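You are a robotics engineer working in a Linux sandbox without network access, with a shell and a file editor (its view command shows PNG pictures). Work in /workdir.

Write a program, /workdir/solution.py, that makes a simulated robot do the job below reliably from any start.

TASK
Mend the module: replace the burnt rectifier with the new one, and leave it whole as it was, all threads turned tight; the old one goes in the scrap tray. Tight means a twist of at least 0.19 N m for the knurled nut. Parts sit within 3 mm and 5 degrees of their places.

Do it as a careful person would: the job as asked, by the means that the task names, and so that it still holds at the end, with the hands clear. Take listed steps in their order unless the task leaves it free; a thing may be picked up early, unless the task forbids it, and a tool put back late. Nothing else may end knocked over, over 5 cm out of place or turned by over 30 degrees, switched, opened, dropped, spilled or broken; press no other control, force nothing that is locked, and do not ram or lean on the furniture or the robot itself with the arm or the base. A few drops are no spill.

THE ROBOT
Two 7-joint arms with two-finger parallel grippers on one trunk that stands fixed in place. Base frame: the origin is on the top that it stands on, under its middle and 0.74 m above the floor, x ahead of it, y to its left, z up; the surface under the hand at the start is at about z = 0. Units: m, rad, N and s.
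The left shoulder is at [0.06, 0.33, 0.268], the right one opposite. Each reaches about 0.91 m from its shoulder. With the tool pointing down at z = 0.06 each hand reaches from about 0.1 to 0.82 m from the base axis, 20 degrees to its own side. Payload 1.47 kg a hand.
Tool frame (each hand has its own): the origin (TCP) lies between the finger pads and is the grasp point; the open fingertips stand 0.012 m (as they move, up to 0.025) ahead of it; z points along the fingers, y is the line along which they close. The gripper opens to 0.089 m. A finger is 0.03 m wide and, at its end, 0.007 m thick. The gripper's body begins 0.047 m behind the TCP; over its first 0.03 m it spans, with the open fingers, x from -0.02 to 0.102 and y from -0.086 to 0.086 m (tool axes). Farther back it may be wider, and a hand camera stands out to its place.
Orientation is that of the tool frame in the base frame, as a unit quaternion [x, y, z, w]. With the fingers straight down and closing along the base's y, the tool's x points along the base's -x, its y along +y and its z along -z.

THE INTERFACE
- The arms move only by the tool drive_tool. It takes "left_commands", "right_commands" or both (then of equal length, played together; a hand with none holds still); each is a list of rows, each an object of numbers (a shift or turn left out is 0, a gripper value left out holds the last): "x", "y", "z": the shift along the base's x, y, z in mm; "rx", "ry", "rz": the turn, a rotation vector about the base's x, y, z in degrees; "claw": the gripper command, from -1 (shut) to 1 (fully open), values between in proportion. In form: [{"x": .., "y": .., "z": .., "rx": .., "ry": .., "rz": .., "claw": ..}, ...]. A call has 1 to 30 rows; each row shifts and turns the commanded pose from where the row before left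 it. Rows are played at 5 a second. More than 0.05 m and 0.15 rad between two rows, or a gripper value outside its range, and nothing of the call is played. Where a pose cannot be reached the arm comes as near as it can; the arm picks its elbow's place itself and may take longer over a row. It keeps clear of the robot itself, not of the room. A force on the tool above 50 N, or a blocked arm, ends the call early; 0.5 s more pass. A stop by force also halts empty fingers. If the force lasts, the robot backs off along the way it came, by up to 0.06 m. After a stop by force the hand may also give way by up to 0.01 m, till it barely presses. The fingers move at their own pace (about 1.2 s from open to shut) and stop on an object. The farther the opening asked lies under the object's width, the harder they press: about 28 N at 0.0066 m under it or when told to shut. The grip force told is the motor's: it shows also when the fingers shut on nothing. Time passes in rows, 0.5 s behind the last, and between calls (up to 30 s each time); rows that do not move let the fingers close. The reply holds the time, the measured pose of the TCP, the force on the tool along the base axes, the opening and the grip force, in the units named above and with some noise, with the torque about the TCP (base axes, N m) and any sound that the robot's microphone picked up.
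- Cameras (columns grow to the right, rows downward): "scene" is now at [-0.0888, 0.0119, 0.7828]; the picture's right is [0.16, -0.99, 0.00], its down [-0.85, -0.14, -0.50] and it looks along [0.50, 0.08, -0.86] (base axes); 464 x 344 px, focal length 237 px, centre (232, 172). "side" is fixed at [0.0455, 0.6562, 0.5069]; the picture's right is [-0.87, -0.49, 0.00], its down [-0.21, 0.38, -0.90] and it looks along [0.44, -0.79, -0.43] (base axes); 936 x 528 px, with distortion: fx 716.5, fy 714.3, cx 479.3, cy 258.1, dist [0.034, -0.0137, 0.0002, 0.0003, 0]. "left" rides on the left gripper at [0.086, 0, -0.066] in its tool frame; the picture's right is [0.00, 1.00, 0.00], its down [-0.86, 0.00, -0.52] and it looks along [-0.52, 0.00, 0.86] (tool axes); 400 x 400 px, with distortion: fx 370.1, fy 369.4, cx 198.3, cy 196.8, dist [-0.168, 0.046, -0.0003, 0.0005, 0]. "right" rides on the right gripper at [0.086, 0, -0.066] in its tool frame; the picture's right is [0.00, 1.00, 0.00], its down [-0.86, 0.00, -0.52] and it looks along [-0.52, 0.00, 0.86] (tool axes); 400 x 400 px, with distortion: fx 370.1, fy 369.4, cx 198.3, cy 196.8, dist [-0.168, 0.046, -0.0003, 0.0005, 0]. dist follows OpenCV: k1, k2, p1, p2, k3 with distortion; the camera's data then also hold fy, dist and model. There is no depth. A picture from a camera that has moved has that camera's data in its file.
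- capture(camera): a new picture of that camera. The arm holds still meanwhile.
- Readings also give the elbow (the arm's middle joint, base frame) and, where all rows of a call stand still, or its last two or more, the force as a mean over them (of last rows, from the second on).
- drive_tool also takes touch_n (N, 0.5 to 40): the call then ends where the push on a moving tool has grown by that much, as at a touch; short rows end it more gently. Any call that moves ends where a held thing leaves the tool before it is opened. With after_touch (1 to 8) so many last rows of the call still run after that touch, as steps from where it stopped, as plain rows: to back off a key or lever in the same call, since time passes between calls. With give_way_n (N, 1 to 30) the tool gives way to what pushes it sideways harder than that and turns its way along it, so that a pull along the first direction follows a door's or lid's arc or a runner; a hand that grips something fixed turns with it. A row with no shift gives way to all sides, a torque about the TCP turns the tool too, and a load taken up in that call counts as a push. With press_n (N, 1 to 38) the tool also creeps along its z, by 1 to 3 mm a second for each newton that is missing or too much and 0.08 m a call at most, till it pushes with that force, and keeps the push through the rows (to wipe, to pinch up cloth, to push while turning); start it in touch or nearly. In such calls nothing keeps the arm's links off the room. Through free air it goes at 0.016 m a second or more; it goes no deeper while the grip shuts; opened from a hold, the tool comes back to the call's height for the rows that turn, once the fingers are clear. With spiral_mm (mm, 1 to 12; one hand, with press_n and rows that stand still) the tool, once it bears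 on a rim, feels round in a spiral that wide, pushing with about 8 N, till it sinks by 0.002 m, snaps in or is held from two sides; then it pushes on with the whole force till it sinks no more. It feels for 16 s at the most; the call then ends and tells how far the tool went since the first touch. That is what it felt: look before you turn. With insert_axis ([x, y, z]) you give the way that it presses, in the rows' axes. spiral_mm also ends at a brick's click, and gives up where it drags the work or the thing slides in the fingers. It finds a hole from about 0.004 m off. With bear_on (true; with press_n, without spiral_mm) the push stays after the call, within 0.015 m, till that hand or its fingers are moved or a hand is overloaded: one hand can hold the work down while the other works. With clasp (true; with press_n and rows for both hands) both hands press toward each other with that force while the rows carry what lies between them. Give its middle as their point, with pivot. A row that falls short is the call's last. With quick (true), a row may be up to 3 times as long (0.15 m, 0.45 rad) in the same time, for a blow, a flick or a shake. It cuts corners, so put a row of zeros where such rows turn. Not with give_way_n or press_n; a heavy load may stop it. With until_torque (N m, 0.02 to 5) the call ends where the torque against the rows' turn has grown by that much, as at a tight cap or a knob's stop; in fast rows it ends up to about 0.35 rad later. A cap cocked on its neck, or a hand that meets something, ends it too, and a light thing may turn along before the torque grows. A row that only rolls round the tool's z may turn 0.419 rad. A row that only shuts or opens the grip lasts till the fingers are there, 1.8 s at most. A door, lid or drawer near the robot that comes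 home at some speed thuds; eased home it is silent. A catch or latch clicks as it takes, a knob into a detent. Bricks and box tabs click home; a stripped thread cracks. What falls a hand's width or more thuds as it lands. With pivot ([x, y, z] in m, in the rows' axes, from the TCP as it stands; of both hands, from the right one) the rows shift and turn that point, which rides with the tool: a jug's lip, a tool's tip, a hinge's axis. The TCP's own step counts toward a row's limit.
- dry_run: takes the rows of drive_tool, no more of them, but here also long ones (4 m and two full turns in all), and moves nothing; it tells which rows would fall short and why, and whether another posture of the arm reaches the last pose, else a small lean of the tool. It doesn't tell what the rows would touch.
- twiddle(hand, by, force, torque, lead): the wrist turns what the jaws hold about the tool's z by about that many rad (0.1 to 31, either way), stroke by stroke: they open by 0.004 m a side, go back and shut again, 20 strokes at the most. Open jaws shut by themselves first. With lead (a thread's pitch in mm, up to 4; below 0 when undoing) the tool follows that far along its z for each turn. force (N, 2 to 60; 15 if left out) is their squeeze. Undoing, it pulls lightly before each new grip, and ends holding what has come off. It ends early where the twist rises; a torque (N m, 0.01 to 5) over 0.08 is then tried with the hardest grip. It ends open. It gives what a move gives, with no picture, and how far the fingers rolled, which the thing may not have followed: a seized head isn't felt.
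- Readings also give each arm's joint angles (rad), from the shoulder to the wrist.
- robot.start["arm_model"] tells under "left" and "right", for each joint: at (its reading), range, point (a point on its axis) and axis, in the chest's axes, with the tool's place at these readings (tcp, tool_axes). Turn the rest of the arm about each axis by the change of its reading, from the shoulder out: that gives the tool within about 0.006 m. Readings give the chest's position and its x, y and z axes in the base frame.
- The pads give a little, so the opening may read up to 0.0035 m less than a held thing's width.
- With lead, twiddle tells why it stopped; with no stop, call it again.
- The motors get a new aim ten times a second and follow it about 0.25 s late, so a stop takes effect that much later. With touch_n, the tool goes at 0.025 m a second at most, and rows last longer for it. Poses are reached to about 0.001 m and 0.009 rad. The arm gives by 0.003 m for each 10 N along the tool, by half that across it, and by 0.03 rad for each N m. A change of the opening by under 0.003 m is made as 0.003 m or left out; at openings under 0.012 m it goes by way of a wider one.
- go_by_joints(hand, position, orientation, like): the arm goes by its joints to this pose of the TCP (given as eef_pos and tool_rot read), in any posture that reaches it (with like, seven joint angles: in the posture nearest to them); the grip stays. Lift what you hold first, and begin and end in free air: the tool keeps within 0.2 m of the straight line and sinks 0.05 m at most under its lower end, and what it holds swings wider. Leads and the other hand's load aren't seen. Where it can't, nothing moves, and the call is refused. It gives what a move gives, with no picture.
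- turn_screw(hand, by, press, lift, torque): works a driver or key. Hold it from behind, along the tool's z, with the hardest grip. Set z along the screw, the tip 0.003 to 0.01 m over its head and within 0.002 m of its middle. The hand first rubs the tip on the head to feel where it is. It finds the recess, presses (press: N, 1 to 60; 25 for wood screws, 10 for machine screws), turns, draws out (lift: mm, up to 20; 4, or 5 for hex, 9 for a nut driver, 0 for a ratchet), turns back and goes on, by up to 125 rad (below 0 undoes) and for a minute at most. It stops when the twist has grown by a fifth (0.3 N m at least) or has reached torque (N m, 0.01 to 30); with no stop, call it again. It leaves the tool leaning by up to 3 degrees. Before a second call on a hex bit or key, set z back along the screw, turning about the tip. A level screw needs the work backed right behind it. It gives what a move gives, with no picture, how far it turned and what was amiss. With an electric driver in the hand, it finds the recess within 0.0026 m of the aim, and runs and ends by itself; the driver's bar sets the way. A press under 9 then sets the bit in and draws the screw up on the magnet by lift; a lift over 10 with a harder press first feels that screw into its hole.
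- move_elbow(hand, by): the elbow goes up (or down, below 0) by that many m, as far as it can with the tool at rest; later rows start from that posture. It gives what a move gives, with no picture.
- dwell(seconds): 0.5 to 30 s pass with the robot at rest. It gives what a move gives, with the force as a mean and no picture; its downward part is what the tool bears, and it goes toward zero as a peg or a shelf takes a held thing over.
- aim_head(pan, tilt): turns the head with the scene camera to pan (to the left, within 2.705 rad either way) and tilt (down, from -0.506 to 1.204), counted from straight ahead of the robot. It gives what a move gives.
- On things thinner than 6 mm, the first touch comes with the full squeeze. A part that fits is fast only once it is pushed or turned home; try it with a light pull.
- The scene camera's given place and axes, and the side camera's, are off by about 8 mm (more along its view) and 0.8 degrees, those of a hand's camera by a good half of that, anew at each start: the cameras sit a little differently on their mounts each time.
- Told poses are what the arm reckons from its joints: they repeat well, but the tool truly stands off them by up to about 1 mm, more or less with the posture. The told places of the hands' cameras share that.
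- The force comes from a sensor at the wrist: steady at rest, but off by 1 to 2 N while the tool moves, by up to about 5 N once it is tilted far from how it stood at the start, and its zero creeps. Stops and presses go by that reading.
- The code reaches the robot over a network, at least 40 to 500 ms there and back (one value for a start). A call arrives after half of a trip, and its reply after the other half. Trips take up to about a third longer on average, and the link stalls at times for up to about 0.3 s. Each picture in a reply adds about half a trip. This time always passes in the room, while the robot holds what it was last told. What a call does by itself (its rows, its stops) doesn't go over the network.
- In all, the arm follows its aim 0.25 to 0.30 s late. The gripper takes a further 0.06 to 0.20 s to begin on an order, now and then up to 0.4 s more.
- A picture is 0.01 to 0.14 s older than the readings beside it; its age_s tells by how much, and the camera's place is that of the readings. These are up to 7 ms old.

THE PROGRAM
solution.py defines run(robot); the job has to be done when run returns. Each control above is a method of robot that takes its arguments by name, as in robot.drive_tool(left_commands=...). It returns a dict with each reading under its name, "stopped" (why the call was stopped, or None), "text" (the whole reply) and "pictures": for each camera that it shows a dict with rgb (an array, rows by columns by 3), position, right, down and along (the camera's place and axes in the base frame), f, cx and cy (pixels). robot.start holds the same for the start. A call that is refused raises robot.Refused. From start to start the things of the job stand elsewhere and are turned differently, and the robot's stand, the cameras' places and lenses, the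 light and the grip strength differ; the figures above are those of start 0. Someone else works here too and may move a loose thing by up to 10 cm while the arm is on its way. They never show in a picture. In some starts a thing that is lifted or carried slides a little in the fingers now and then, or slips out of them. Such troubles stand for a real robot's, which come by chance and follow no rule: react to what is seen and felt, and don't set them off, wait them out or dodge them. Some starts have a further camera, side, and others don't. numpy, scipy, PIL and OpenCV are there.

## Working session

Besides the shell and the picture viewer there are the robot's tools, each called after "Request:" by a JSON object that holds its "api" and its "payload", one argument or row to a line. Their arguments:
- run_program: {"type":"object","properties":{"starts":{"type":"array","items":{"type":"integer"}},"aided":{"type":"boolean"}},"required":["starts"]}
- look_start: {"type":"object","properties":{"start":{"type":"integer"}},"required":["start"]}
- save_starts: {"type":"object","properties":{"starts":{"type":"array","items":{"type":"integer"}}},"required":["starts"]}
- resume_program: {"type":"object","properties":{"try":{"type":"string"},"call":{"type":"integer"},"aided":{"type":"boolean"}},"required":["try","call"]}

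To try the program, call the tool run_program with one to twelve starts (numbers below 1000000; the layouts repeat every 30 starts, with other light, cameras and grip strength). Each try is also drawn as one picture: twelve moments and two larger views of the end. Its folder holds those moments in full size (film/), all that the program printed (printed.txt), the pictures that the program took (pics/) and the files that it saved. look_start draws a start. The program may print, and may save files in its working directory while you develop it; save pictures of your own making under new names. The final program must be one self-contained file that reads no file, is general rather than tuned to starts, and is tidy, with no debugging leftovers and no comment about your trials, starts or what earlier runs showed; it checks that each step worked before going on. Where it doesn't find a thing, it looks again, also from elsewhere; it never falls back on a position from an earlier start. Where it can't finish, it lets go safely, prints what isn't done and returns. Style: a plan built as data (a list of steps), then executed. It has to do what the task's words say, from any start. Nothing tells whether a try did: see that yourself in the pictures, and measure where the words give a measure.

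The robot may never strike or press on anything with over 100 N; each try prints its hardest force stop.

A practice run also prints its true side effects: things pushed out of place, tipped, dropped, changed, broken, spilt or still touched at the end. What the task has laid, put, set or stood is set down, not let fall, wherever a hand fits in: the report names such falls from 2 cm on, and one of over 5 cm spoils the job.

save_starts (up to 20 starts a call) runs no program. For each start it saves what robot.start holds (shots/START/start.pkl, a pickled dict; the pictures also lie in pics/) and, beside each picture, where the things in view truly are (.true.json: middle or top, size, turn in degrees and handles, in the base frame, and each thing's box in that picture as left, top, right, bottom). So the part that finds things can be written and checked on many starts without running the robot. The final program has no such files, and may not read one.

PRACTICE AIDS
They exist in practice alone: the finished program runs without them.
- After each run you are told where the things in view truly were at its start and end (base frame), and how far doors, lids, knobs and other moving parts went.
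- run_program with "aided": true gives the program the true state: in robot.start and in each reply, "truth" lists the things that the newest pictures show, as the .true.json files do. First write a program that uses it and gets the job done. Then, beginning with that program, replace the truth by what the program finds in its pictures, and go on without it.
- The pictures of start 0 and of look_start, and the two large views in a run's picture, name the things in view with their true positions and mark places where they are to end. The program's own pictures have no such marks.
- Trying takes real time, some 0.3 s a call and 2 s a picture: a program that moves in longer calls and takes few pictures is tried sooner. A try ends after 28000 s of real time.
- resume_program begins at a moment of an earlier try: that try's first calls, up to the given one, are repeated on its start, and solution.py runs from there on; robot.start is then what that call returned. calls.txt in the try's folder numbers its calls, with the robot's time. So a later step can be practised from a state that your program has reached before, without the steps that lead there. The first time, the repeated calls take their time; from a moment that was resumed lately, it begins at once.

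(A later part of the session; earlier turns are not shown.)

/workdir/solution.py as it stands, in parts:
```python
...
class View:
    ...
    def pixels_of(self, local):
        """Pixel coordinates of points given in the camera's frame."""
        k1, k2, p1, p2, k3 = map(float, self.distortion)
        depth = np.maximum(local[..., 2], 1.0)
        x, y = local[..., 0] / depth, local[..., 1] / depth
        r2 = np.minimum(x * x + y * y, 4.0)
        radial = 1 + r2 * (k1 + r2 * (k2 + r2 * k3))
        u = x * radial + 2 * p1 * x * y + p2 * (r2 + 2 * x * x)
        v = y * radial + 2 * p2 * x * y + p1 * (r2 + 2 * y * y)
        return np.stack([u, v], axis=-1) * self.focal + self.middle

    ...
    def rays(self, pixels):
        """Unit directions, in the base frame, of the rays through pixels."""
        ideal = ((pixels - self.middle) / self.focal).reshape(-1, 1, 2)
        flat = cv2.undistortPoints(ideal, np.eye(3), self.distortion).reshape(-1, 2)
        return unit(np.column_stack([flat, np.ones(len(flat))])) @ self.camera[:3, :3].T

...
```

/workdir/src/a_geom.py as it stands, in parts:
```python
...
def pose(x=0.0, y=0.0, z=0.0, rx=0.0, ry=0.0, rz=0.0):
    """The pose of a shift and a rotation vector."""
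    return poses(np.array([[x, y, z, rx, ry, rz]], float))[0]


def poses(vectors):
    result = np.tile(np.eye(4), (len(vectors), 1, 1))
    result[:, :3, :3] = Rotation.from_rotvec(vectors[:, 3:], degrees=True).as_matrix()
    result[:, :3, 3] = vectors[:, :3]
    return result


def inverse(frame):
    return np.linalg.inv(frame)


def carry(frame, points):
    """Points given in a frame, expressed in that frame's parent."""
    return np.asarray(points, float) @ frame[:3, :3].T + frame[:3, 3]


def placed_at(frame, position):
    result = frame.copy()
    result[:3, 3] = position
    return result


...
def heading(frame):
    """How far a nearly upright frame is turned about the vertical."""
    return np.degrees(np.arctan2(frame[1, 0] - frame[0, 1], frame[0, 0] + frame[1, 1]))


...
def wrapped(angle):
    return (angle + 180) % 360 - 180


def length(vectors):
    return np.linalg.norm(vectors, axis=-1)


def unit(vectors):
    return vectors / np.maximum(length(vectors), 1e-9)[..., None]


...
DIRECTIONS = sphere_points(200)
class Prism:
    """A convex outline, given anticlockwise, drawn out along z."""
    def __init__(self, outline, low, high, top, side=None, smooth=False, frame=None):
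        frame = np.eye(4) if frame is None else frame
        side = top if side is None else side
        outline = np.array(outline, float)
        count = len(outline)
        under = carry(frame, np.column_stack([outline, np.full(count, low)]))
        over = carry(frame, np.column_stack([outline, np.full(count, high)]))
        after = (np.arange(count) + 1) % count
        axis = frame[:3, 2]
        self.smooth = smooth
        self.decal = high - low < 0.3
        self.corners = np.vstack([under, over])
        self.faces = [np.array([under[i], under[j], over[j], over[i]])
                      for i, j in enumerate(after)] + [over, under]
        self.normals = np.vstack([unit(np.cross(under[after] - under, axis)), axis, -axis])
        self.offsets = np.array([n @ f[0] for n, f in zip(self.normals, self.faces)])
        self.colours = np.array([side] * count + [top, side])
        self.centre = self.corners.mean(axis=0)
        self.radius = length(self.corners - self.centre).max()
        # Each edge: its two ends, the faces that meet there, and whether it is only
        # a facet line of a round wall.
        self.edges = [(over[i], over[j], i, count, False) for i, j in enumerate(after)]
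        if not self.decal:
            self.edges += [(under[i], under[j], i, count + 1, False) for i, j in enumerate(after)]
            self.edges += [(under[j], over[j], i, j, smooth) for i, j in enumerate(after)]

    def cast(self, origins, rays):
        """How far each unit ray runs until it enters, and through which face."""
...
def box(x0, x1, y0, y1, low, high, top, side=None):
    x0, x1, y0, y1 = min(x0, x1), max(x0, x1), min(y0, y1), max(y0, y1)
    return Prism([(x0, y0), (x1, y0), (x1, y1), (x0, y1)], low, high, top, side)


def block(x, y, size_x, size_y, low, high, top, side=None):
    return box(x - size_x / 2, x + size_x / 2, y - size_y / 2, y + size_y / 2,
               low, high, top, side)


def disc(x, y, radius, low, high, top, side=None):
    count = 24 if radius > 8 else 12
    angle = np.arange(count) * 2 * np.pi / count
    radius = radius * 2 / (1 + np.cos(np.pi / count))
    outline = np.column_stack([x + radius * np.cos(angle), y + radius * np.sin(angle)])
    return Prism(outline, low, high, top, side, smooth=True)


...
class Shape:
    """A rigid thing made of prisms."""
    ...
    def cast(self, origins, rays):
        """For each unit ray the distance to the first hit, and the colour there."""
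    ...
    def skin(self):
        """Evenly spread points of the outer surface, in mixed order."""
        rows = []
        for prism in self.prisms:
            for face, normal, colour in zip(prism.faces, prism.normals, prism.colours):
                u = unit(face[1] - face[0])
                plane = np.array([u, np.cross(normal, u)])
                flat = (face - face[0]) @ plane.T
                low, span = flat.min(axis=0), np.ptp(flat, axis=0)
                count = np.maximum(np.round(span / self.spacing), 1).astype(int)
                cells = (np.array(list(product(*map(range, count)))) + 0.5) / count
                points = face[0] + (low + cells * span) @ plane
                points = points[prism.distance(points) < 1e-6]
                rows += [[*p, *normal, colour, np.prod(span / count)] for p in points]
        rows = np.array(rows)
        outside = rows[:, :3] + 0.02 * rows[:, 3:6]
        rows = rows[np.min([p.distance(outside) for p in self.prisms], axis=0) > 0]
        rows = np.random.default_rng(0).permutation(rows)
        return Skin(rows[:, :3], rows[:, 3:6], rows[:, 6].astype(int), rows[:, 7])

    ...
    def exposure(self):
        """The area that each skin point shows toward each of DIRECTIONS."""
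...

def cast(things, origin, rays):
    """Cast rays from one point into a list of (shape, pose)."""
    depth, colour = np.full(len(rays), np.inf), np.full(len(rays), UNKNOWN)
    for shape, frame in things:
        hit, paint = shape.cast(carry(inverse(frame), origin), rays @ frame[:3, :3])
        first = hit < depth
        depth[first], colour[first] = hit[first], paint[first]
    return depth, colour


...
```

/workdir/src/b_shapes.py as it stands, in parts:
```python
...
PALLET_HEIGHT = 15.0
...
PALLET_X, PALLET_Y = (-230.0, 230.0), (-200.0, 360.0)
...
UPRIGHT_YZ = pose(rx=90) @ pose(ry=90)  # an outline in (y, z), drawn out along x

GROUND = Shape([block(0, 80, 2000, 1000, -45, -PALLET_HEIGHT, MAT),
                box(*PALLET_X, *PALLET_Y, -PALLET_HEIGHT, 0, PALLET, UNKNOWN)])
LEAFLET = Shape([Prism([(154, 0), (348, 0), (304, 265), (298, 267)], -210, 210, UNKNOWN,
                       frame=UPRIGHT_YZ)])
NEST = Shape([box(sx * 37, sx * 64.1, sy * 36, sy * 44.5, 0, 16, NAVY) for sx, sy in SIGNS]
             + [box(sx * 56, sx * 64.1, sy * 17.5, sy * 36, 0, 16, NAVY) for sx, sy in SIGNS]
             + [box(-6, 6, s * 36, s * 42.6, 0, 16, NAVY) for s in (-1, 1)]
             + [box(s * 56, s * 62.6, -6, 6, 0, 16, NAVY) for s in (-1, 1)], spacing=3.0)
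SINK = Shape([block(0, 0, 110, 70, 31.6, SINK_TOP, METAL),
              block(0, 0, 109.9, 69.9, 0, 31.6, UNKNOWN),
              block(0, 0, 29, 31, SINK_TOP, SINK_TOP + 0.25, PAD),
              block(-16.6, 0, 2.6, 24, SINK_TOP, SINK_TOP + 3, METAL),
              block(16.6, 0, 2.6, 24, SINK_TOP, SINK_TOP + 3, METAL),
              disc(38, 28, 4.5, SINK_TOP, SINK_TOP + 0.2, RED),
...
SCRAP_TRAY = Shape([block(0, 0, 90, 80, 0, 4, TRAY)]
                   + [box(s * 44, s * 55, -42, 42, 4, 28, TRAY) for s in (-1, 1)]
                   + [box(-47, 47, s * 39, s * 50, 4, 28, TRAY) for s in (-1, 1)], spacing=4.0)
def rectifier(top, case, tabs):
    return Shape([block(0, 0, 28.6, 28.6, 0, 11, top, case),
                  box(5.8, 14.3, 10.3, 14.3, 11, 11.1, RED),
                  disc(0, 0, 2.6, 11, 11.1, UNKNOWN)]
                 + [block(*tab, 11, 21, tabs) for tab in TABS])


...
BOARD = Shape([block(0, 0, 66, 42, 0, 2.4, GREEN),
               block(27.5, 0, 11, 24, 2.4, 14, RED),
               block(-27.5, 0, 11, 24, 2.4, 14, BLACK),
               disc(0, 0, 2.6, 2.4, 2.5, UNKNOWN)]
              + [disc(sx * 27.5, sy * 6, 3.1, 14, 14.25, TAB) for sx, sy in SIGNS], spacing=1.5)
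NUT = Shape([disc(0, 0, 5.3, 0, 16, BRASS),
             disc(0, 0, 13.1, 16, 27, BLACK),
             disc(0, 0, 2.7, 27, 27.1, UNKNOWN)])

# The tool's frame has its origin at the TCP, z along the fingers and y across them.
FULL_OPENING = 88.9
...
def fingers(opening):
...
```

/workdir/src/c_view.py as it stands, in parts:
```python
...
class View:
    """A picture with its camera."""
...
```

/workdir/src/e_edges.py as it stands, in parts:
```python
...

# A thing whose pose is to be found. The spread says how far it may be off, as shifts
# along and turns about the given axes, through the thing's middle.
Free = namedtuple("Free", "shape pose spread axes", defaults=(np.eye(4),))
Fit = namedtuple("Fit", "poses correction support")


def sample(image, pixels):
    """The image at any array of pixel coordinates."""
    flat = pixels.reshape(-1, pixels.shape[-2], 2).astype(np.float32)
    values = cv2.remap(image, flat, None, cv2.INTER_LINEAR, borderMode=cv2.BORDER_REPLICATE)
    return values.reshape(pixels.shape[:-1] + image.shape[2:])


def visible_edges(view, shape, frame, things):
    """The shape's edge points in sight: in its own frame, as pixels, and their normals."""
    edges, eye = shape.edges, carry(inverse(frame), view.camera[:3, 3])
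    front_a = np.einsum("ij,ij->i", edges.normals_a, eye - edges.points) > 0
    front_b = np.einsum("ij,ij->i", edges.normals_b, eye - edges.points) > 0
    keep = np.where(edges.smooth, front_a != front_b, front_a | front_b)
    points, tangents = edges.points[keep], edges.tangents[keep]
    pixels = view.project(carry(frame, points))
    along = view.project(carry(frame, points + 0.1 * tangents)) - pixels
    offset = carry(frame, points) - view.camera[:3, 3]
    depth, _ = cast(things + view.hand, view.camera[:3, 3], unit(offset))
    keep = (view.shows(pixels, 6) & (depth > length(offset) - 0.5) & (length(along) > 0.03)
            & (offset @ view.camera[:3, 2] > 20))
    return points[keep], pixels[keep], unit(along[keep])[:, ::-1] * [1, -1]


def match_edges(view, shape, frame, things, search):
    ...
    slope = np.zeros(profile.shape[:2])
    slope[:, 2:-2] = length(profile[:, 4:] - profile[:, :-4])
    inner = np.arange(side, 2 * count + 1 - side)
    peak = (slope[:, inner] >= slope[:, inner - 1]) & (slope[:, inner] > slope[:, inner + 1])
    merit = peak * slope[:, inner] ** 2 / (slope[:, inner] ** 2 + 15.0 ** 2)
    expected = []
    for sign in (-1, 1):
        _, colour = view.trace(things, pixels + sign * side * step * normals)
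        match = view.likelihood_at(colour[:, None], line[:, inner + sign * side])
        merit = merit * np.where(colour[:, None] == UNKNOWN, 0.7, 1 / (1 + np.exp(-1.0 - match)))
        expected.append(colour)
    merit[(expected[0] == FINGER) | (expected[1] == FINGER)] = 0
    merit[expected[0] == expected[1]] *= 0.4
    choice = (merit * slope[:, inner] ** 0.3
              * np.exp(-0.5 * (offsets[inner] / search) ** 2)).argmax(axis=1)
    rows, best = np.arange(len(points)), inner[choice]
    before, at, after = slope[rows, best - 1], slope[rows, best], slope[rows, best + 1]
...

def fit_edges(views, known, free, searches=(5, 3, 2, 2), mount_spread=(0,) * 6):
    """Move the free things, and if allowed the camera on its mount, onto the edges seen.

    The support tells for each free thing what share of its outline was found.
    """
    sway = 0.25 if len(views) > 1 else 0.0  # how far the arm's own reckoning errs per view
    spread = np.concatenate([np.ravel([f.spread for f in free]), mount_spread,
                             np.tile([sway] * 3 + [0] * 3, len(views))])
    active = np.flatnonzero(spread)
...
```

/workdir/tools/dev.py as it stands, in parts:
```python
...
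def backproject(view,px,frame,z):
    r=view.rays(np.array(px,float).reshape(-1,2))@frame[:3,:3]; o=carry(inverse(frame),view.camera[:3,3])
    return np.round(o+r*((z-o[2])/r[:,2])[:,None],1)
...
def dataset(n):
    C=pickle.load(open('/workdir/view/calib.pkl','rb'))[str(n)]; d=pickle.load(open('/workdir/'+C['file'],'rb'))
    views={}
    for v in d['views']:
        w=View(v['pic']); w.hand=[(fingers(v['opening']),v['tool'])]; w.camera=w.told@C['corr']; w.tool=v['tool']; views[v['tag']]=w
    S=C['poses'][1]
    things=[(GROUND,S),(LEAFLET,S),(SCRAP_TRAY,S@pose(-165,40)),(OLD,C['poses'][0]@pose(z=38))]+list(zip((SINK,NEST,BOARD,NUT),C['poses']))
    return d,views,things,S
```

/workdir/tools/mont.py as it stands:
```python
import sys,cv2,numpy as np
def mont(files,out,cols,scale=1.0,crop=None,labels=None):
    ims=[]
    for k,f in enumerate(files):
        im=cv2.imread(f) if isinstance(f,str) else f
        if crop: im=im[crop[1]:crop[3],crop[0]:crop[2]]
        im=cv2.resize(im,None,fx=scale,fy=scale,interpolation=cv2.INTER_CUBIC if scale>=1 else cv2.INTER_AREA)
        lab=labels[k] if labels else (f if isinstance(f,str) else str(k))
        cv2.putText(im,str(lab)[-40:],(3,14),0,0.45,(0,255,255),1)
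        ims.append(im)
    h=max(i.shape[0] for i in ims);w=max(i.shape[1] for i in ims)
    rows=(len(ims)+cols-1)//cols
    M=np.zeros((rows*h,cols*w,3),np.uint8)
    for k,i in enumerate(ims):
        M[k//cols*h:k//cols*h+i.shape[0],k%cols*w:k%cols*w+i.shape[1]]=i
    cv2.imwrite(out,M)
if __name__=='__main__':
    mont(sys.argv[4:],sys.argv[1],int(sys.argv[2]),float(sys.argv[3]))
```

View /workdir/view/a.png

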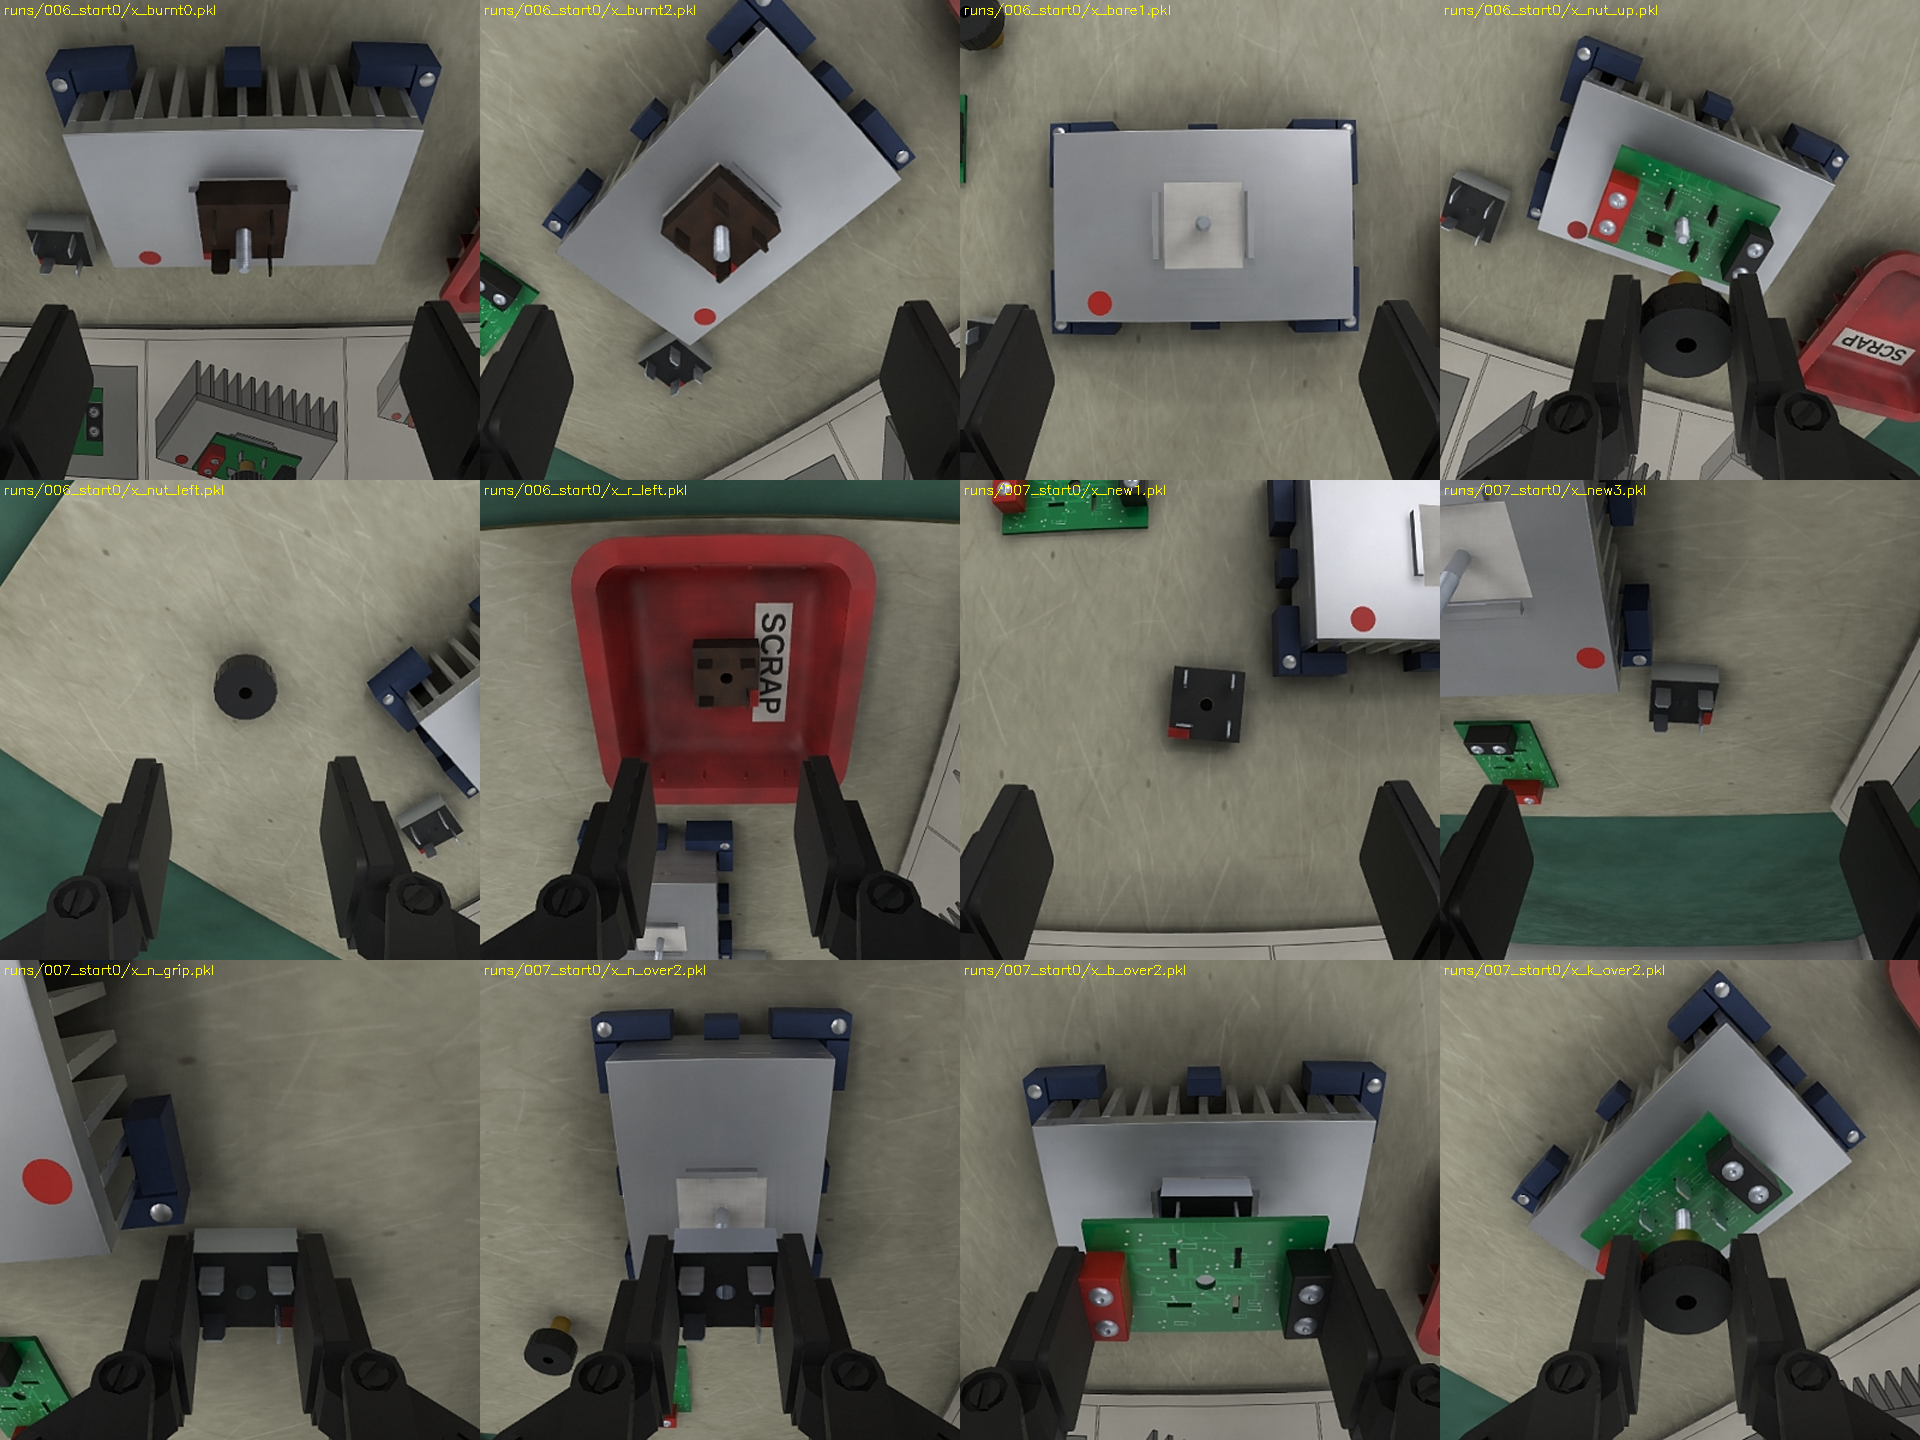

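```bash
cd /workdir && cat > tools/t3.py <<'E'
exec(open('/workdir/tools/dev.py').read())
def L(f): return pickle.load(open(f,'rb'))['pictures']['right']['rgb'].astype(np.float32)
def st(name,f,pts,refpt):
    im=cv2.GaussianBlur(L(f),(0,0),.7); ref=np.median(im[refpt[1]-15:refpt[1]+15,refpt[0]-15:refpt[0]+15].reshape(-1,3),0)
    for x,y in pts:
        l=np.log(im[y,x]/ref+.08)-np.log(1.08); print(name,np.round([l.mean(),l[0]-l[1],l[2]-(l[0]+l[1])/2],2),end=' ')
    print()
st('burnt','runs/006_start0/x_burnt0.pkl',[(200,157),(200,175),(185,200),(183,220),(225,185)],(200,250))
st('burnt','runs/006_start0/x_burnt2.pkl',[(200,150),(180,185),(220,200),(168,198)],(350,300))
st('burnt','runs/006_start0/x_r_left.pkl',[(205,137),(205,150),(190,170),(188,153)],(40,150))
st('pad','runs/006_start0/x_bare1.pkl',[(185,165),(220,210),(200,210)],(200,50))
st('brass','runs/006_start0/x_nut_up.pkl',[(203,230),(198,232),(208,232)],(350,40))
st('brass','runs/007_start0/x_n_over2.pkl',[(67,303),(65,306)],(50,150))
st('brass','runs/007_start0/x_k_over2.pkl',[(203,228),(198,228)],(50,50))
ims=[]
for n in (25,4,33,49):
    d,V,things,S=dataset(n)
    for t in ('n0','n1','n2'): ims.append((255*(V[t].rgb[155:235,160:240,::-1]/255)**.7).astype(np.uint8))
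mont(ims,'view/a.png',6,4)
E
python3 tools/t3.py
```

```text
burnt [-1.34  0.13 -0.1 ] burnt [-0.97  0.17 -0.06] burnt [-1.15  0.21 -0.12] burnt [-1.54  0.14 -0.1 ] burnt [-1.5   0.18 -0.09] 
burnt [ 0.29  0.16 -0.09] burnt [ 0.22  0.21 -0.14] burnt [ 0.08  0.26 -0.23] burnt [-0.23  0.16 -0.15] 
burnt [-1.58  0.25 -0.12] burnt [-1.06  0.15 -0.08] burnt [-1.    0.2  -0.12] burnt [-1.54  0.15 -0.08] 
pad [ 0.19 -0.    0.1 ] pad [ 0.19 -0.    0.1 ] pad [ 0.13 -0.    0.1 ] 
brass [-0.81  0.14 -0.81] brass [-0.87  0.28 -0.83] brass [-0.77  0.13 -0.74] 
brass [-0.79  0.2  -0.85] brass [-0.74  0.18 -0.7 ] 
brass [-0.85 -0.06 -0.73] brass [-0.77 -0.   -0.7 ] 
```

View /workdir/view/a.png

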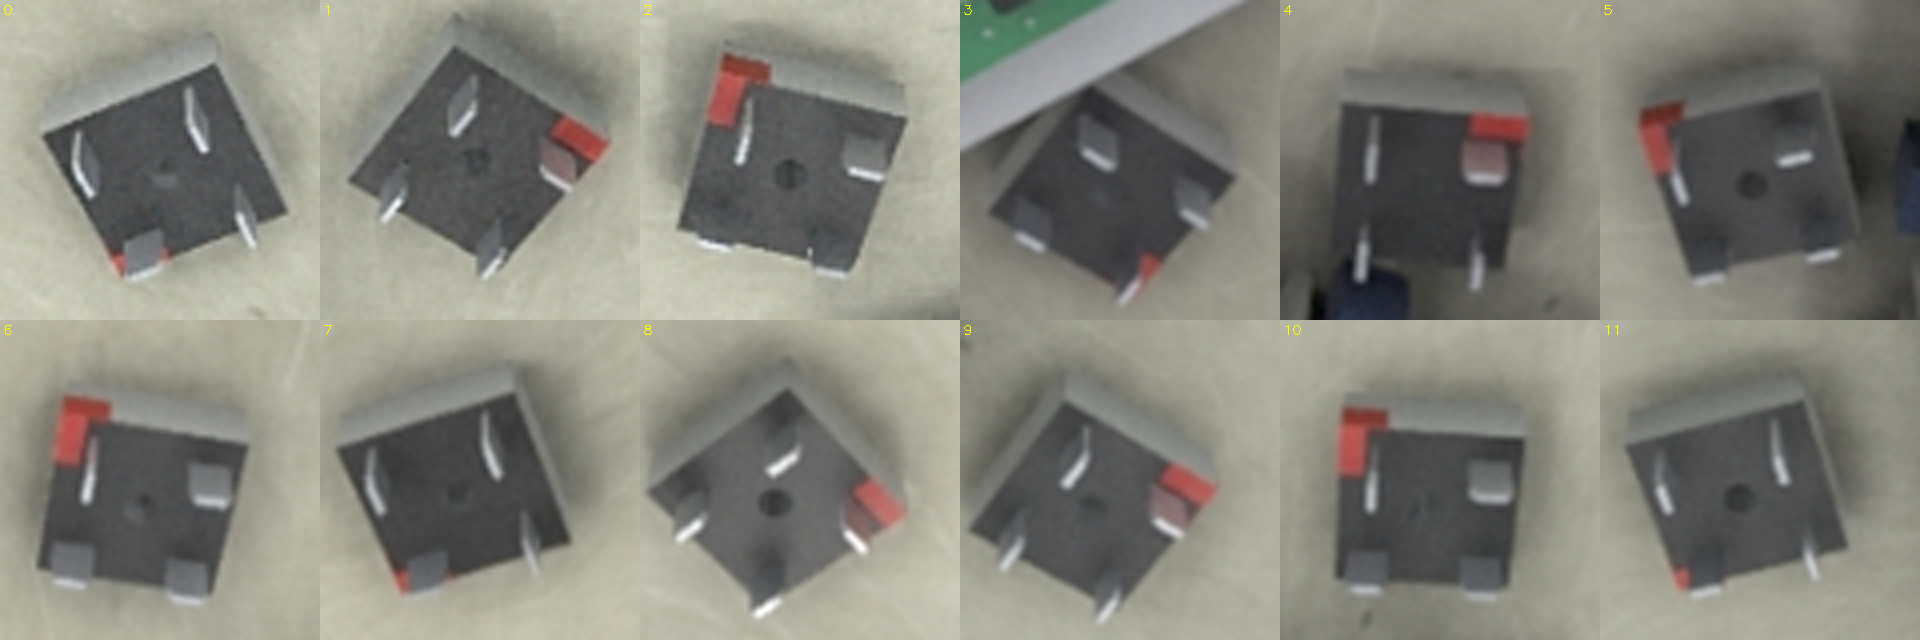

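```bash
cd /workdir && cat > tools/t3.py <<'E'
exec(open('/workdir/tools/dev.py').read())
for n in list(range(0,30,2))+[25]:
    s=pickle.load(open(f'shots/{n}/start.pkl','rb'))
    print(n,'L',np.round(s['left_eef_pos'],2),np.round(s['left_elbow'],2),np.round(s['left_joint angles'][:3],1),'R',np.round(s['right_eef_pos'],2),np.round(s['right_elbow'],2),np.round(s['right_joint angles'][:3],1))
print([ (j['range']) for j in s['arm_model']['right']['joints']] if 'joints' in s['arm_model']['right'] else s['arm_model']['right'].keys())
for n,px in ((1,[(383,98),(424,205)]),(28,[(423,101)]),(15,[(373,103),(410,200)])):
    d,V,things,S=dataset(n); w=View(d['scene']); print(n,backproject(w,px,S,-15).tolist())
E
python3 tools/t3.py
```

```text
0 L [0.44 0.13 0.29] [0.07 0.35 0.57] [ 0.9 -0.2 -0.4] R [ 0.37 -0.13  0.36] [ 0.04 -0.4   0.56] [ 1.  -0.4 -0.4]
2 L [0.36 0.15 0.33] [0.03 0.43 0.55] [ 1.1 -0.5 -0.4] R [ 0.41 -0.21  0.28] [ 0.07 -0.47  0.53] [ 1.4 -0.6 -0.8]
4 L [0.36 0.15 0.33] [0.03 0.42 0.55] [ 1.1 -0.5 -0.4] R [ 0.42 -0.2   0.27] [ 0.08 -0.46  0.53] [ 1.4 -0.6 -0.9]
6 L [0.4  0.23 0.31] [0.   0.39 0.55] [ 0.6 -0.4 -0.3] R [ 0.43 -0.17  0.3 ] [ 0.09 -0.42  0.55] [ 1.4 -0.4 -0.9]
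8 L [0.46 0.3  0.29] [0.06 0.46 0.54] [ 1.3 -0.5 -1. ] R [ 0.36 -0.15  0.31] [ 0.04 -0.42  0.55] [ 1.1 -0.5 -0.4]
10 L [0.42 0.19 0.3 ] [0.03 0.37 0.56] [ 0.7 -0.3 -0.3] R [ 0.36 -0.16  0.37] [ 0.03 -0.43  0.55] [ 1.1 -0.5 -0.4]
12 L [0.34 0.19 0.34] [0.02 0.46 0.53] [ 1.1 -0.6 -0.4] R [ 0.37 -0.13  0.38] [ 0.04 -0.39  0.56] [ 1.  -0.4 -0.3]
14 L [0.43 0.16 0.29] [0.05 0.35 0.56] [ 0.7 -0.2 -0.2] R [ 0.35 -0.17  0.37] [ 0.03 -0.44  0.54] [ 1.1 -0.6 -0.4]
16 L [0.32 0.22 0.37] [-0.01  0.46  0.53] [ 0.9 -0.7 -0.3] R [ 0.43 -0.17  0.29] [ 0.09 -0.42  0.55] [ 1.4 -0.4 -0.9]
18 L [0.38 0.1  0.31] [0.04 0.37 0.56] [ 0.9 -0.3 -0.2] R [ 0.33 -0.22  0.38] [ 0.02 -0.48  0.52] [ 1.1 -0.7 -0.4]
20 L [0.39 0.07 0.34] [0.05 0.34 0.57] [ 0.7 -0.2 -0. ] R [ 0.38 -0.26  0.36] [ 0.05 -0.5   0.51] [ 1.3 -0.8 -0.7]
22 L [0.37 0.12 0.35] [0.05 0.39 0.56] [ 1.1 -0.4 -0.4] R [ 0.36 -0.16  0.37] [ 0.04 -0.43  0.55] [ 1.1 -0.5 -0.4]
24 L [0.38 0.1  0.3 ] [0.04 0.37 0.56] [ 0.9 -0.3 -0.2] R [ 0.41 -0.28  0.27] [ 0.07 -0.54  0.48] [ 1.4 -0.9 -0.9]
26 L [0.4  0.36 0.28] [0.01 0.19 0.52] [-1.  -0.7  0.7] R [ 0.38 -0.07  0.29] [ 0.05 -0.34  0.56] [ 0.7 -0.2 -0.1]
28 L [0.37 0.11 0.31] [0.04 0.38 0.56] [ 0.9 -0.3 -0.2] R [ 0.39 -0.24  0.3 ] [ 0.03 -0.46  0.53] [ 1.1 -0.6 -0.7]
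25 L [0.43 0.18 0.27] [0.04 0.36 0.56] [ 0.7 -0.3 -0.3] R [ 0.42 -0.21  0.28] [ 0.08 -0.46  0.53] [ 1.4 -0.6 -0.8]
dict_keys(['at', 'range', 'point', 'axis', 'slides', 'tcp', 'tool_axes'])
1 [[860.1, 374.9, -15.0], [834.6, -218.7, -15.0]]
28 [[810.4, -440.5, -15.0]]
15 [[765.3, 329.3, -15.0], [739.6, -255.1, -15.0]]
```

```bash
cd /workdir && cat > tools/t3.py <<'E'
exec(open('/workdir/tools/dev.py').read())
A=[];B=[]
for n in range(30):
    s=pickle.load(open(f'shots/{n}/start.pkl','rb')); A.append(s['right_joint angles']); B.append(s['left_joint angles'])
    if s['right_joint angles'][0]<0.5 or s['left_joint angles'][0]<0.4: print(n,np.round(s['left_eef_pos'],2),s['left_joint angles'],np.round(s['right_eef_pos'],2),s['right_joint angles'])
print(np.min(A,0),np.max(A,0)); print(s['arm_model']['right']['range']); print(s['arm_model']['right']['point'],s['arm_model']['right']['tcp'])
print([k for k in s])
E
python3 tools/t3.py
```

```text
26 [0.4  0.36 0.28] [-0.977, -0.658, 0.705, 2.332, 0.417, 1.361, 2.667] [ 0.38 -0.07  0.29] [0.738, -0.223, -0.063, 2.091, -0.017, 1.276, -2.463]
[ 0.738 -0.881 -0.923  1.943 -0.665  1.276 -2.534] [ 1.447 -0.223 -0.063  2.272 -0.017  1.702 -2.377]
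[[-3.05433, 3.05433], [-2.02458, 2.05949], [-3.05433, 3.05433], [-0.05236, 3.15905], [-3.05433, 3.05433], [-1.65806, 3.10669], [-3.05433, 3.05433]]
[[0.06, -0.33, 0.0], [0.06, -0.33, 0.0], [0.006, -0.4268, 0.2713], [0.0451, -0.397, 0.2897], [0.3147, -0.1744, 0.3224], [0.3147, -0.1744, 0.3224], [0.3714, -0.1243, 0.2251]] [0.3707, -0.1243, 0.0753]
['stopped', 'text', 'clock', 'left_eef_pos', 'left_tool_rot', 'left_force', 'left_ft_torque', 'left_gripper_width', 'left_finger_force', 'left_joint angles', 'left_elbow', 'right_eef_pos', 'right_tool_rot', 'right_force', 'right_ft_torque', 'right_gripper_width', 'right_finger_force', 'right_joint angles', 'right_elbow', 'chest position', 'chest axes', 'head pan, tilt', 'pictures', 'arm_model']
```

```bash
cd /workdir && python3 - <<'E'
import re
s=open('src/b_shapes.py').read()
s=s.replace("""                  box(5.8, 14.3, 10.3, 14.3, 11, 11.1, RED),
""","""                  box(5.8, 14.3, 10.3, 14.3, 11, 11.1, RED),
                  Prism([(7.5, 5), (14.3, 5), (14.3, 11), (7.5, 11)], 14.3, 14.4, RED,
                        frame=UPRIGHT_YZ),
""")
open('src/b_shapes.py','w').write(s)
E
cat > src/c_view.py <<'E'
# ---------------------------------------------------------------- pictures

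# Each material's colour, relative to the pallet's and in logarithms: the range of its
# brightness, the mean and spread of its redness, the mean and spread of its blueness.
MATERIALS = {
    PALLET: (-0.7, 0.2, 0.00, 0.02, 0.00, 0.025),
    MAT: (-1.1, -0.2, -0.39, 0.07, 0.18, 0.04),
    METAL: (-0.9, 0.6, -0.03, 0.03, 0.14, 0.045),
    TAB: (-1.1, 0.6, -0.03, 0.06, 0.17, 0.05),
    BLACK: (-1.7, -0.6, -0.03, 0.06, 0.11, 0.06),
    BURNT: (-2.0, -0.8, 0.15, 0.08, -0.10, 0.06),
    RED: (-1.3, -0.3, 0.90, 0.25, -0.45, 0.16),
    GREEN: (-1.4, 0.0, -0.80, 0.35, 0.10, 0.10),
    BRASS: (-1.7, -0.3, 0.00, 0.35, -0.72, 0.20),
    NAVY: (-1.6, -0.5, -0.14, 0.05, 0.44, 0.10),
    PAD: (-0.6, 0.4, 0.00, 0.03, 0.10, 0.04),
    TRAY: (-1.5, -0.2, 0.65, 0.25, -0.22, 0.10),
    FINGER: (-1.7, -0.7, -0.02, 0.05, 0.07, 0.05),
}
STRAY = -3.5  # the log density of a colour that no material explains


def likelihoods(rgb, pallet_colour):
    """The log density of each colour under each material, along a new last axis."""
    low, high, red, red_spread, blue, blue_spread = np.array(
        [MATERIALS[m] for m in range(UNKNOWN)], np.float32).T
    r, g, b = np.moveaxis(np.log((rgb / pallet_colour + 0.08) / 1.08), -1, 0)[..., None]
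    light = (r + g + b) / 3
    distance = (((light - np.clip(light, low, high)) / 0.15) ** 2
                + ((r - g - red) / red_spread) ** 2 + ((b - (r + g) / 2 - blue) / blue_spread) ** 2)
    peak = -np.log((high - low + 0.4) * 2 * np.pi * red_spread * blue_spread)
    return np.maximum(peak - 3.5 * np.log1p(distance / 4), STRAY)


def sample(image, pixels):
    """The image at any array of pixel coordinates."""
    flat = pixels.reshape(-1, pixels.shape[-2], 2).astype(np.float32)
    values = cv2.remap(image, flat, None, cv2.INTER_LINEAR, borderMode=cv2.BORDER_REPLICATE)
    return values.reshape(pixels.shape[:-1] + image.shape[2:])


class View:
    """A picture with its camera, and with the fingers that stand in its way."""

    def __init__(self, picture, correction=np.eye(4), hand=()):
        self.rgb = np.asarray(picture["rgb"], np.float32)
        self.smooth = cv2.GaussianBlur(self.rgb, (0, 0), 0.7)
        self.size = np.array(self.rgb.shape[1::-1])
        self.focal = np.array([picture["f"], picture.get("fy", picture["f"])], float)
        self.middle = np.array([picture["cx"], picture["cy"]], float) - 0.5
        self.distortion = np.array(picture.get("dist", np.zeros(5)), float)
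        axes = np.column_stack([picture["right"], picture["down"], picture["along"]])
        told = placed_at(np.eye(4), 1000 * np.asarray(picture["position"]))
        told[:3, :3] = Rotation.from_matrix(axes).as_matrix()
        self.camera = told @ correction
        self.hand = list(hand)
        self.pallet_colour = self.likelihood = self.evidence = self.depth = None

    def pixels_of(self, local):
        """Pixel coordinates of points given in the camera's frame."""
        k1, k2, p1, p2, k3 = map(float, self.distortion)
        depth = np.maximum(local[..., 2], 1.0)
        x, y = local[..., 0] / depth, local[..., 1] / depth
        r2 = np.minimum(x * x + y * y, 4.0)
        radial = 1 + r2 * (k1 + r2 * (k2 + r2 * k3))
        u = x * radial + 2 * p1 * x * y + p2 * (r2 + 2 * x * x)
        v = y * radial + 2 * p2 * x * y + p1 * (r2 + 2 * y * y)
        return np.stack([u, v], axis=-1) * self.focal + self.middle

    def project(self, points):
        return self.pixels_of(carry(inverse(self.camera), points))

    def rays(self, pixels):
        """Unit directions, in the base frame, of the rays through pixels."""
        ideal = ((pixels - self.middle) / self.focal).reshape(-1, 1, 2)
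        flat = cv2.undistortPoints(ideal, np.eye(3), self.distortion).reshape(-1, 2)
        return unit(np.column_stack([flat, np.ones(len(flat))])) @ self.camera[:3, :3].T

    def shows(self, pixels, margin=0.0):
        return np.all((pixels >= margin) & (pixels <= self.size - 1 - margin), axis=-1)

    def index(self, pixels):
        """The row and column of the pixels, for looking them up in a map."""
        column, row = np.moveaxis(np.clip(pixels + 0.5, 0, self.size - 1).astype(int), -1, 0)
        return row, column

    def trace(self, things, pixels):
        """The depth and the material that the model expects at pixels."""
        return cast(things + self.hand, self.camera[:3, 3], self.rays(pixels))

    def balance(self, pixels, earlier=None):
        """Find the pallet's colour among pixels that show mostly pallet and mat."""
        colours = self.smooth[self.index(pixels)] + 1
        colours = colours[::len(colours) // 1500 + 1]
        if len(colours) < 150 and earlier is not None:
            self.pallet_colour = earlier
        else:
            best = max(colours[::len(colours) // 60 + 1],
                       key=lambda c: likelihoods(colours, c)[:, [PALLET, MAT]].max(axis=1).sum())
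            alike = likelihoods(colours, best).argmax(axis=1) == PALLET
            self.pallet_colour = np.median(colours[alike], axis=0)
        self.likelihood = likelihoods(self.smooth, self.pallet_colour)

    def grid(self, step):
        columns, rows = (np.arange(step / 2 - 0.5, n, step) for n in self.size)
        return np.stack(np.meshgrid(columns, rows), axis=-1)

    def expect(self, things, slack=1):
        """Work out, for each pixel and material, how much better that material explains
        it than the known things do. These may be off by slack cells of the grid."""
        grid = self.grid(2)
        depth, expected = (a.reshape(grid.shape[:2]) for a in self.trace(things, grid.reshape(-1, 2)))

        def enlarged(cells):
            return cv2.resize(cells.astype(np.float32), tuple(map(int, self.size)),
                              interpolation=cv2.INTER_NEAREST)

        background = np.full(self.rgb.shape[:2], STRAY, np.float32)
        for material in np.unique(expected):
            near = cv2.dilate(np.uint8(expected == material), np.ones((2 * slack + 1,) * 2))
            density = (self.likelihood.max(axis=2) - 0.5 if material == UNKNOWN
                       else self.likelihood[..., material])
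            background = np.where(enlarged(near) > 0, np.maximum(background, density), background)
        evidence = np.clip(self.likelihood - background[..., None], -3, 3)
        self.evidence = np.dstack([evidence, np.zeros_like(background)])
        self.evidence[enlarged(expected == FINGER) > 0] = 0
        self.depth = enlarged(np.minimum(depth, 1e4))

    def agreement(self, materials, pixels):
        """How near the materials come to the best one for the pixels: 0, or below."""
        found = self.likelihood[self.index(pixels)]
        chosen = np.broadcast_to(np.minimum(materials, UNKNOWN - 1), found.shape[:-1])
        return np.take_along_axis(found, chosen[..., None], -1)[..., 0] - found.max(axis=-1)


E
cat > src/d_search.py <<'E'
# -------------------------------------------------------- finding by colour

# A thing whose pose is to be found. The spread says how far it may be off, as shifts
# along and turns about the given axes, through the thing's middle.
Free = namedtuple("Free", "shape pose spread axes", defaults=(np.eye(4),))
FIXED = (0,) * 6


def moved(free, steps):
    """The poses of a free thing after steps that are counted in its spread."""
    pivot = placed_at(free.axes, carry(free.pose, free.shape.centre))
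    return pivot @ poses(steps * np.array(free.spread)) @ inverse(pivot) @ free.pose


def weigh(views, shape, frames, count=None, corrections=np.eye(4)):
    """For each pose: the evidence summed over the pixels that the shape would cover,
    and their number. Only count points of its skin are used."""
    points, materials = shape.skin.points[:count], shape.skin.colours[:count]
    share = len(shape.skin.points) / len(points)
    total, area = np.zeros(len(frames)), np.zeros(len(frames))
    for view in views:
        local = inverse(view.camera @ corrections) @ frames
        turns, shifts = local[:, :3, :3], local[:, :3, 3]
        seen = points @ turns.transpose(0, 2, 1) + shifts[:, None]
        toward_eye = -np.einsum("nij,ni->nj", turns, turns @ shape.centre + shifts)
        pixels = view.pixels_of(seen)
        row, column = view.index(pixels)
        weight = (shape.exposure[(toward_eye @ DIRECTIONS.T).argmax(axis=1), :count] * share
                  * (view.focal[0] / np.maximum(seen[..., 2], 30)) ** 2
                  * (view.shows(pixels) & (length(seen) < view.depth[row, column] + 3)))
        total += (weight * view.evidence[row, column, materials]).sum(axis=1)
        area += weight.sum(axis=1)
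    return total, area


def anneal(views, free, mount_spread=FIXED, rounds=12, count=600):
    """Climb to the pose, and the camera's place on its mount, with the most evidence."""
    rng = np.random.default_rng(0)
    mean, scatter = np.zeros(12), np.eye(12)
    for _ in range(rounds):
        steps = rng.multivariate_normal(mean, scatter, 160)
        total, _ = weigh(views, free.shape, moved(free, steps[:, :6]), count,
                         poses(steps[:, 6:] * mount_spread))
        best = steps[np.argsort(-total)[:20]]
        scatter = 0.4 * scatter + 0.6 * (best - mean).T @ (best - mean) / len(best)
        mean = best.mean(axis=0)
    return moved(free, mean[None, :6])[0], pose(*(mean[6:] * mount_spread))


def strongest(views, shape, frames, keep, apart, count=150):
    """The best few of the poses, each farther than apart from the others at some corner."""
    total = np.concatenate([weigh(views, shape, frames[i:i + 2000], count)[0]
                            for i in range(0, len(frames), 2000)])
    marks = shape.centre + 0.5 * shape.radius * np.eye(3)
    spots = marks @ frames[:, :3, :3].transpose(0, 2, 1) + frames[:, None, :3, 3]
    chosen = []
    while len(chosen) < keep and total.max() > 0:
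        best = total.argmax()
        chosen.append(frames[best])
        total[length(spots - spots[best]).max(axis=1) < apart] = -np.inf
    return chosen


def plan_grid(centre, reach, step):
    """Places on the table, within reach of a centre."""
    line = np.arange(-reach, reach + 1, step)
    offsets = np.array(list(product(line, line)), float)
    return centre[:2] + offsets[length(offsets) <= reach]


def surface(things, places):
    """The highest points of the things over places on the table."""
    origins = np.column_stack([places, np.full(len(places), 1000.0)])
    depth, _ = cast(things, origins, np.tile([0.0, 0.0, -1.0], (len(places), 1)))
    return np.column_stack([places, np.maximum(1000.0 - depth, 0.0)])


def resting(shape, turns, points):
    """Poses of the shape in each of the turns, lying with its middle over each point."""
    frames = np.tile(turns, (len(points), 1, 1, 1))
    middles = turns[:, :3, :3] @ shape.centre
    middles[:, 2] = (turns[:, 2, :3] @ shape.corners.T).min(axis=1)
    frames[:, :, :3, 3] = points[:, None] - middles
    return frames.reshape(-1, 4, 4)


def prospect(views, known, shape, rests, places, keep):
    """Rough poses, best first, in which the shape may lie at any of the places."""
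    points = surface(known, places)
    materials = np.unique(shape.skin.colours)
    novelty = np.zeros(len(points))
    for view in views:
        pixels = view.project(points + [0, 0, shape.centre[2]])
        size = 0.4 * shape.radius * view.focal[0] / np.median(length(points - view.camera[:3, 3]))
        blurred = cv2.GaussianBlur(view.evidence[..., materials].max(axis=2), (0, 0), size)
        novelty += blurred[view.index(pixels)] * view.shows(pixels)
    turns = np.array([pose(rz=yaw) @ rest for rest in rests for yaw in range(0, 360, 20)])
    frames = resting(shape, turns, points[np.argsort(-novelty)[:120]])
    return strongest(views, shape, frames, keep, 0.5 * shape.radius)


E
python3 - <<'E'
s=open('/workdir/src/e_edges.py').read()
a=s.index("# A thing whose pose"); b=s.index("def visible_edges")
s=s[:a]+'Fit = namedtuple("Fit", "poses correction support")\n\n\n'+s[b:]
s=s.replace("view.likelihood_at(colour[:, None], line[:, inner + sign * side])","view.agreement(colour[:, None], line[:, inner + sign * side])")
s=s.replace("mount_spread=(0,) * 6","mount_spread=FIXED")
open('/workdir/src/e_edges.py','w').write(s)
E
cat > /workdir/tools/t7.py <<'E'
exec(open('/workdir/tools/dev.py').read())
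LOOKS=[(Shape([block(0,0,460,1,0,0.1,PALLET)]),0)]
def merged(things,spacing): return Shape([p.moved(f) for s,f in things for p in s.prisms],spacing)
E
```

```text
(no output)
```

```bash
cd /workdir && python3 - <<'E'
s=open('src/a_geom.py').read()
s=s.replace("""        self.smooth = smooth
        self.decal""","""        self.recipe, self.frame = (outline, low, high, top, side, smooth), frame
        self.decal""")
s=s.replace("""            for face, normal, colour in zip(prism.faces, prism.normals, prism.colours):
                u =""","""            for face, normal, colour in zip(prism.faces, prism.normals, prism.colours):
                if colour == UNKNOWN:
                    continue
                u =""")
s=s.replace('''"""Evenly spread points of the outer surface, in mixed order."""''','''"""Evenly spread points of the outer surface whose look is known, in mixed order."""''')
s=s.replace('''def cast(things, origin, rays):
    """Cast rays from one point into a list of (shape, pose)."""''','''def joined(things, spacing):
    """One shape made of a list of (shape, pose)."""
    return Shape([Prism(*p.recipe, frame @ p.frame) for shape, frame in things
                  for p in shape.prisms], spacing)


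def cast(things, origin, rays):
    """Cast rays into a list of (shape, pose)."""''')
open('src/a_geom.py','w').write(s)
s=open('src/b_shapes.py').read()
s=s.replace("""GROUND = Shape([block(0, 80, 2000, 1000, -45, -PALLET_HEIGHT, MAT),
                box(*PALLET_X, *PALLET_Y, -PALLET_HEIGHT, 0, PALLET, UNKNOWN)])
""","""TABLE = Shape([block(0, 0, 3000, 3000, -30, 0, MAT),
               disc(0, 0, 50, 0, 700, UNKNOWN)]  # the robot's own mast and arm bases
              + [disc(60, y, 65, 0, 300, UNKNOWN) for y in (-330, 330)])
SLAB = Shape([box(*PALLET_X, *PALLET_Y, -PALLET_HEIGHT, 0, PALLET, UNKNOWN)])
""")
s=s.replace("""# The tool's frame""","""RECTIFIER_SEAT, BOARD_SEAT, NUT_SEAT = pose(z=38.0), pose(z=49.0), pose(z=51.4)
TRAY_PLACE = pose(-165, 40)
HERE = np.eye(4)
MODULE = joined([(NEST, HERE), (SINK, HERE), (BOARD, BOARD_SEAT), (NUT, NUT_SEAT)], 3.0)
STATION = joined([(MODULE, HERE), (SLAB, HERE), (LEAFLET, HERE), (SCRAP_TRAY, TRAY_PLACE)], 12.0)

# The tool's frame""")
open('src/b_shapes.py','w').write(s)
s=open('tools/dev.py').read()
s=s.replace("things=[(GROUND,S),","things=[(TABLE,np.eye(4)),(SLAB,S),").replace("w=View(v['pic']); w.hand=[(fingers(v['opening']),v['tool'])]; w.camera=w.told@C['corr'];","w=View(v['pic'],C['corr'],[(fingers(v['opening']),v['tool'])]);")
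open('tools/dev.py','w').write(s)
E
cat > /workdir/tools/t7.py <<'E'
exec(open('/workdir/tools/dev.py').read())
t=time.time(); STATION.exposure; MODULE.exposure; print(len(STATION.skin.points),len(MODULE.skin.points),time.time()-t)
def find_station(pic):
    w=View(pic); table=[(TABLE,HERE)]
    places=plan_grid(np.array([380.,0]),300,20)
    pts=np.column_stack([places,np.full(len(places),15.)])
    px=w.project(pts); w.balance(px[w.shows(px)]); w.expect(table)
    frames=np.array([pose(*p,rz=a) for p in pts for a in range(0,360,10)])
    c=strongest([w],STATION,frames,4,100,400)
    c=[anneal([w],Free(STATION,f,(15,15,0,0,0,6)),count=1500)[0] for f in c]
    s,a=weigh([w],STATION,np.array(c)); o=np.argsort(-s)
    return [c[i] for i in o],s[o]/a[o],w
for n in range(30):
    s=pickle.load(open(f'shots/{n}/start.pkl','rb')); T={t['name']:t for t in json.load(open(glob.glob(f'shots/{n}/pics/*scene.true.json')[0]))['things'] if 'centre' in t} if 0 else None
    j=json.load(open(glob.glob(f'shots/{n}/pics/*scene.true.json')[0])); j=j if isinstance(j,list) else list(j.values())[0]
    h=[t for t in j if t.get('name')=='heat sink']
    t=time.time(); c,q,w=find_station(s['pictures']['scene'])
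    print(n,np.round(c[0][:2,3]-1000*np.array(h[0]['centre'][:2])) if h else None,round(wrapped(heading(c[0])-(h[0]['yaw'] if h else -90)),1),np.round(q,2),round(time.time()-t,1))
E
python3 tools/t7.py
```

```text
1789 3807 1.5656754970550537Traceback (most recent call last):
  File "/workdir/tools/t7.py", line 16, in <module>
    h=[t for t in j if t.get('name')=='heat sink']
                  ^
TypeError: 'float' object is not iterable
```

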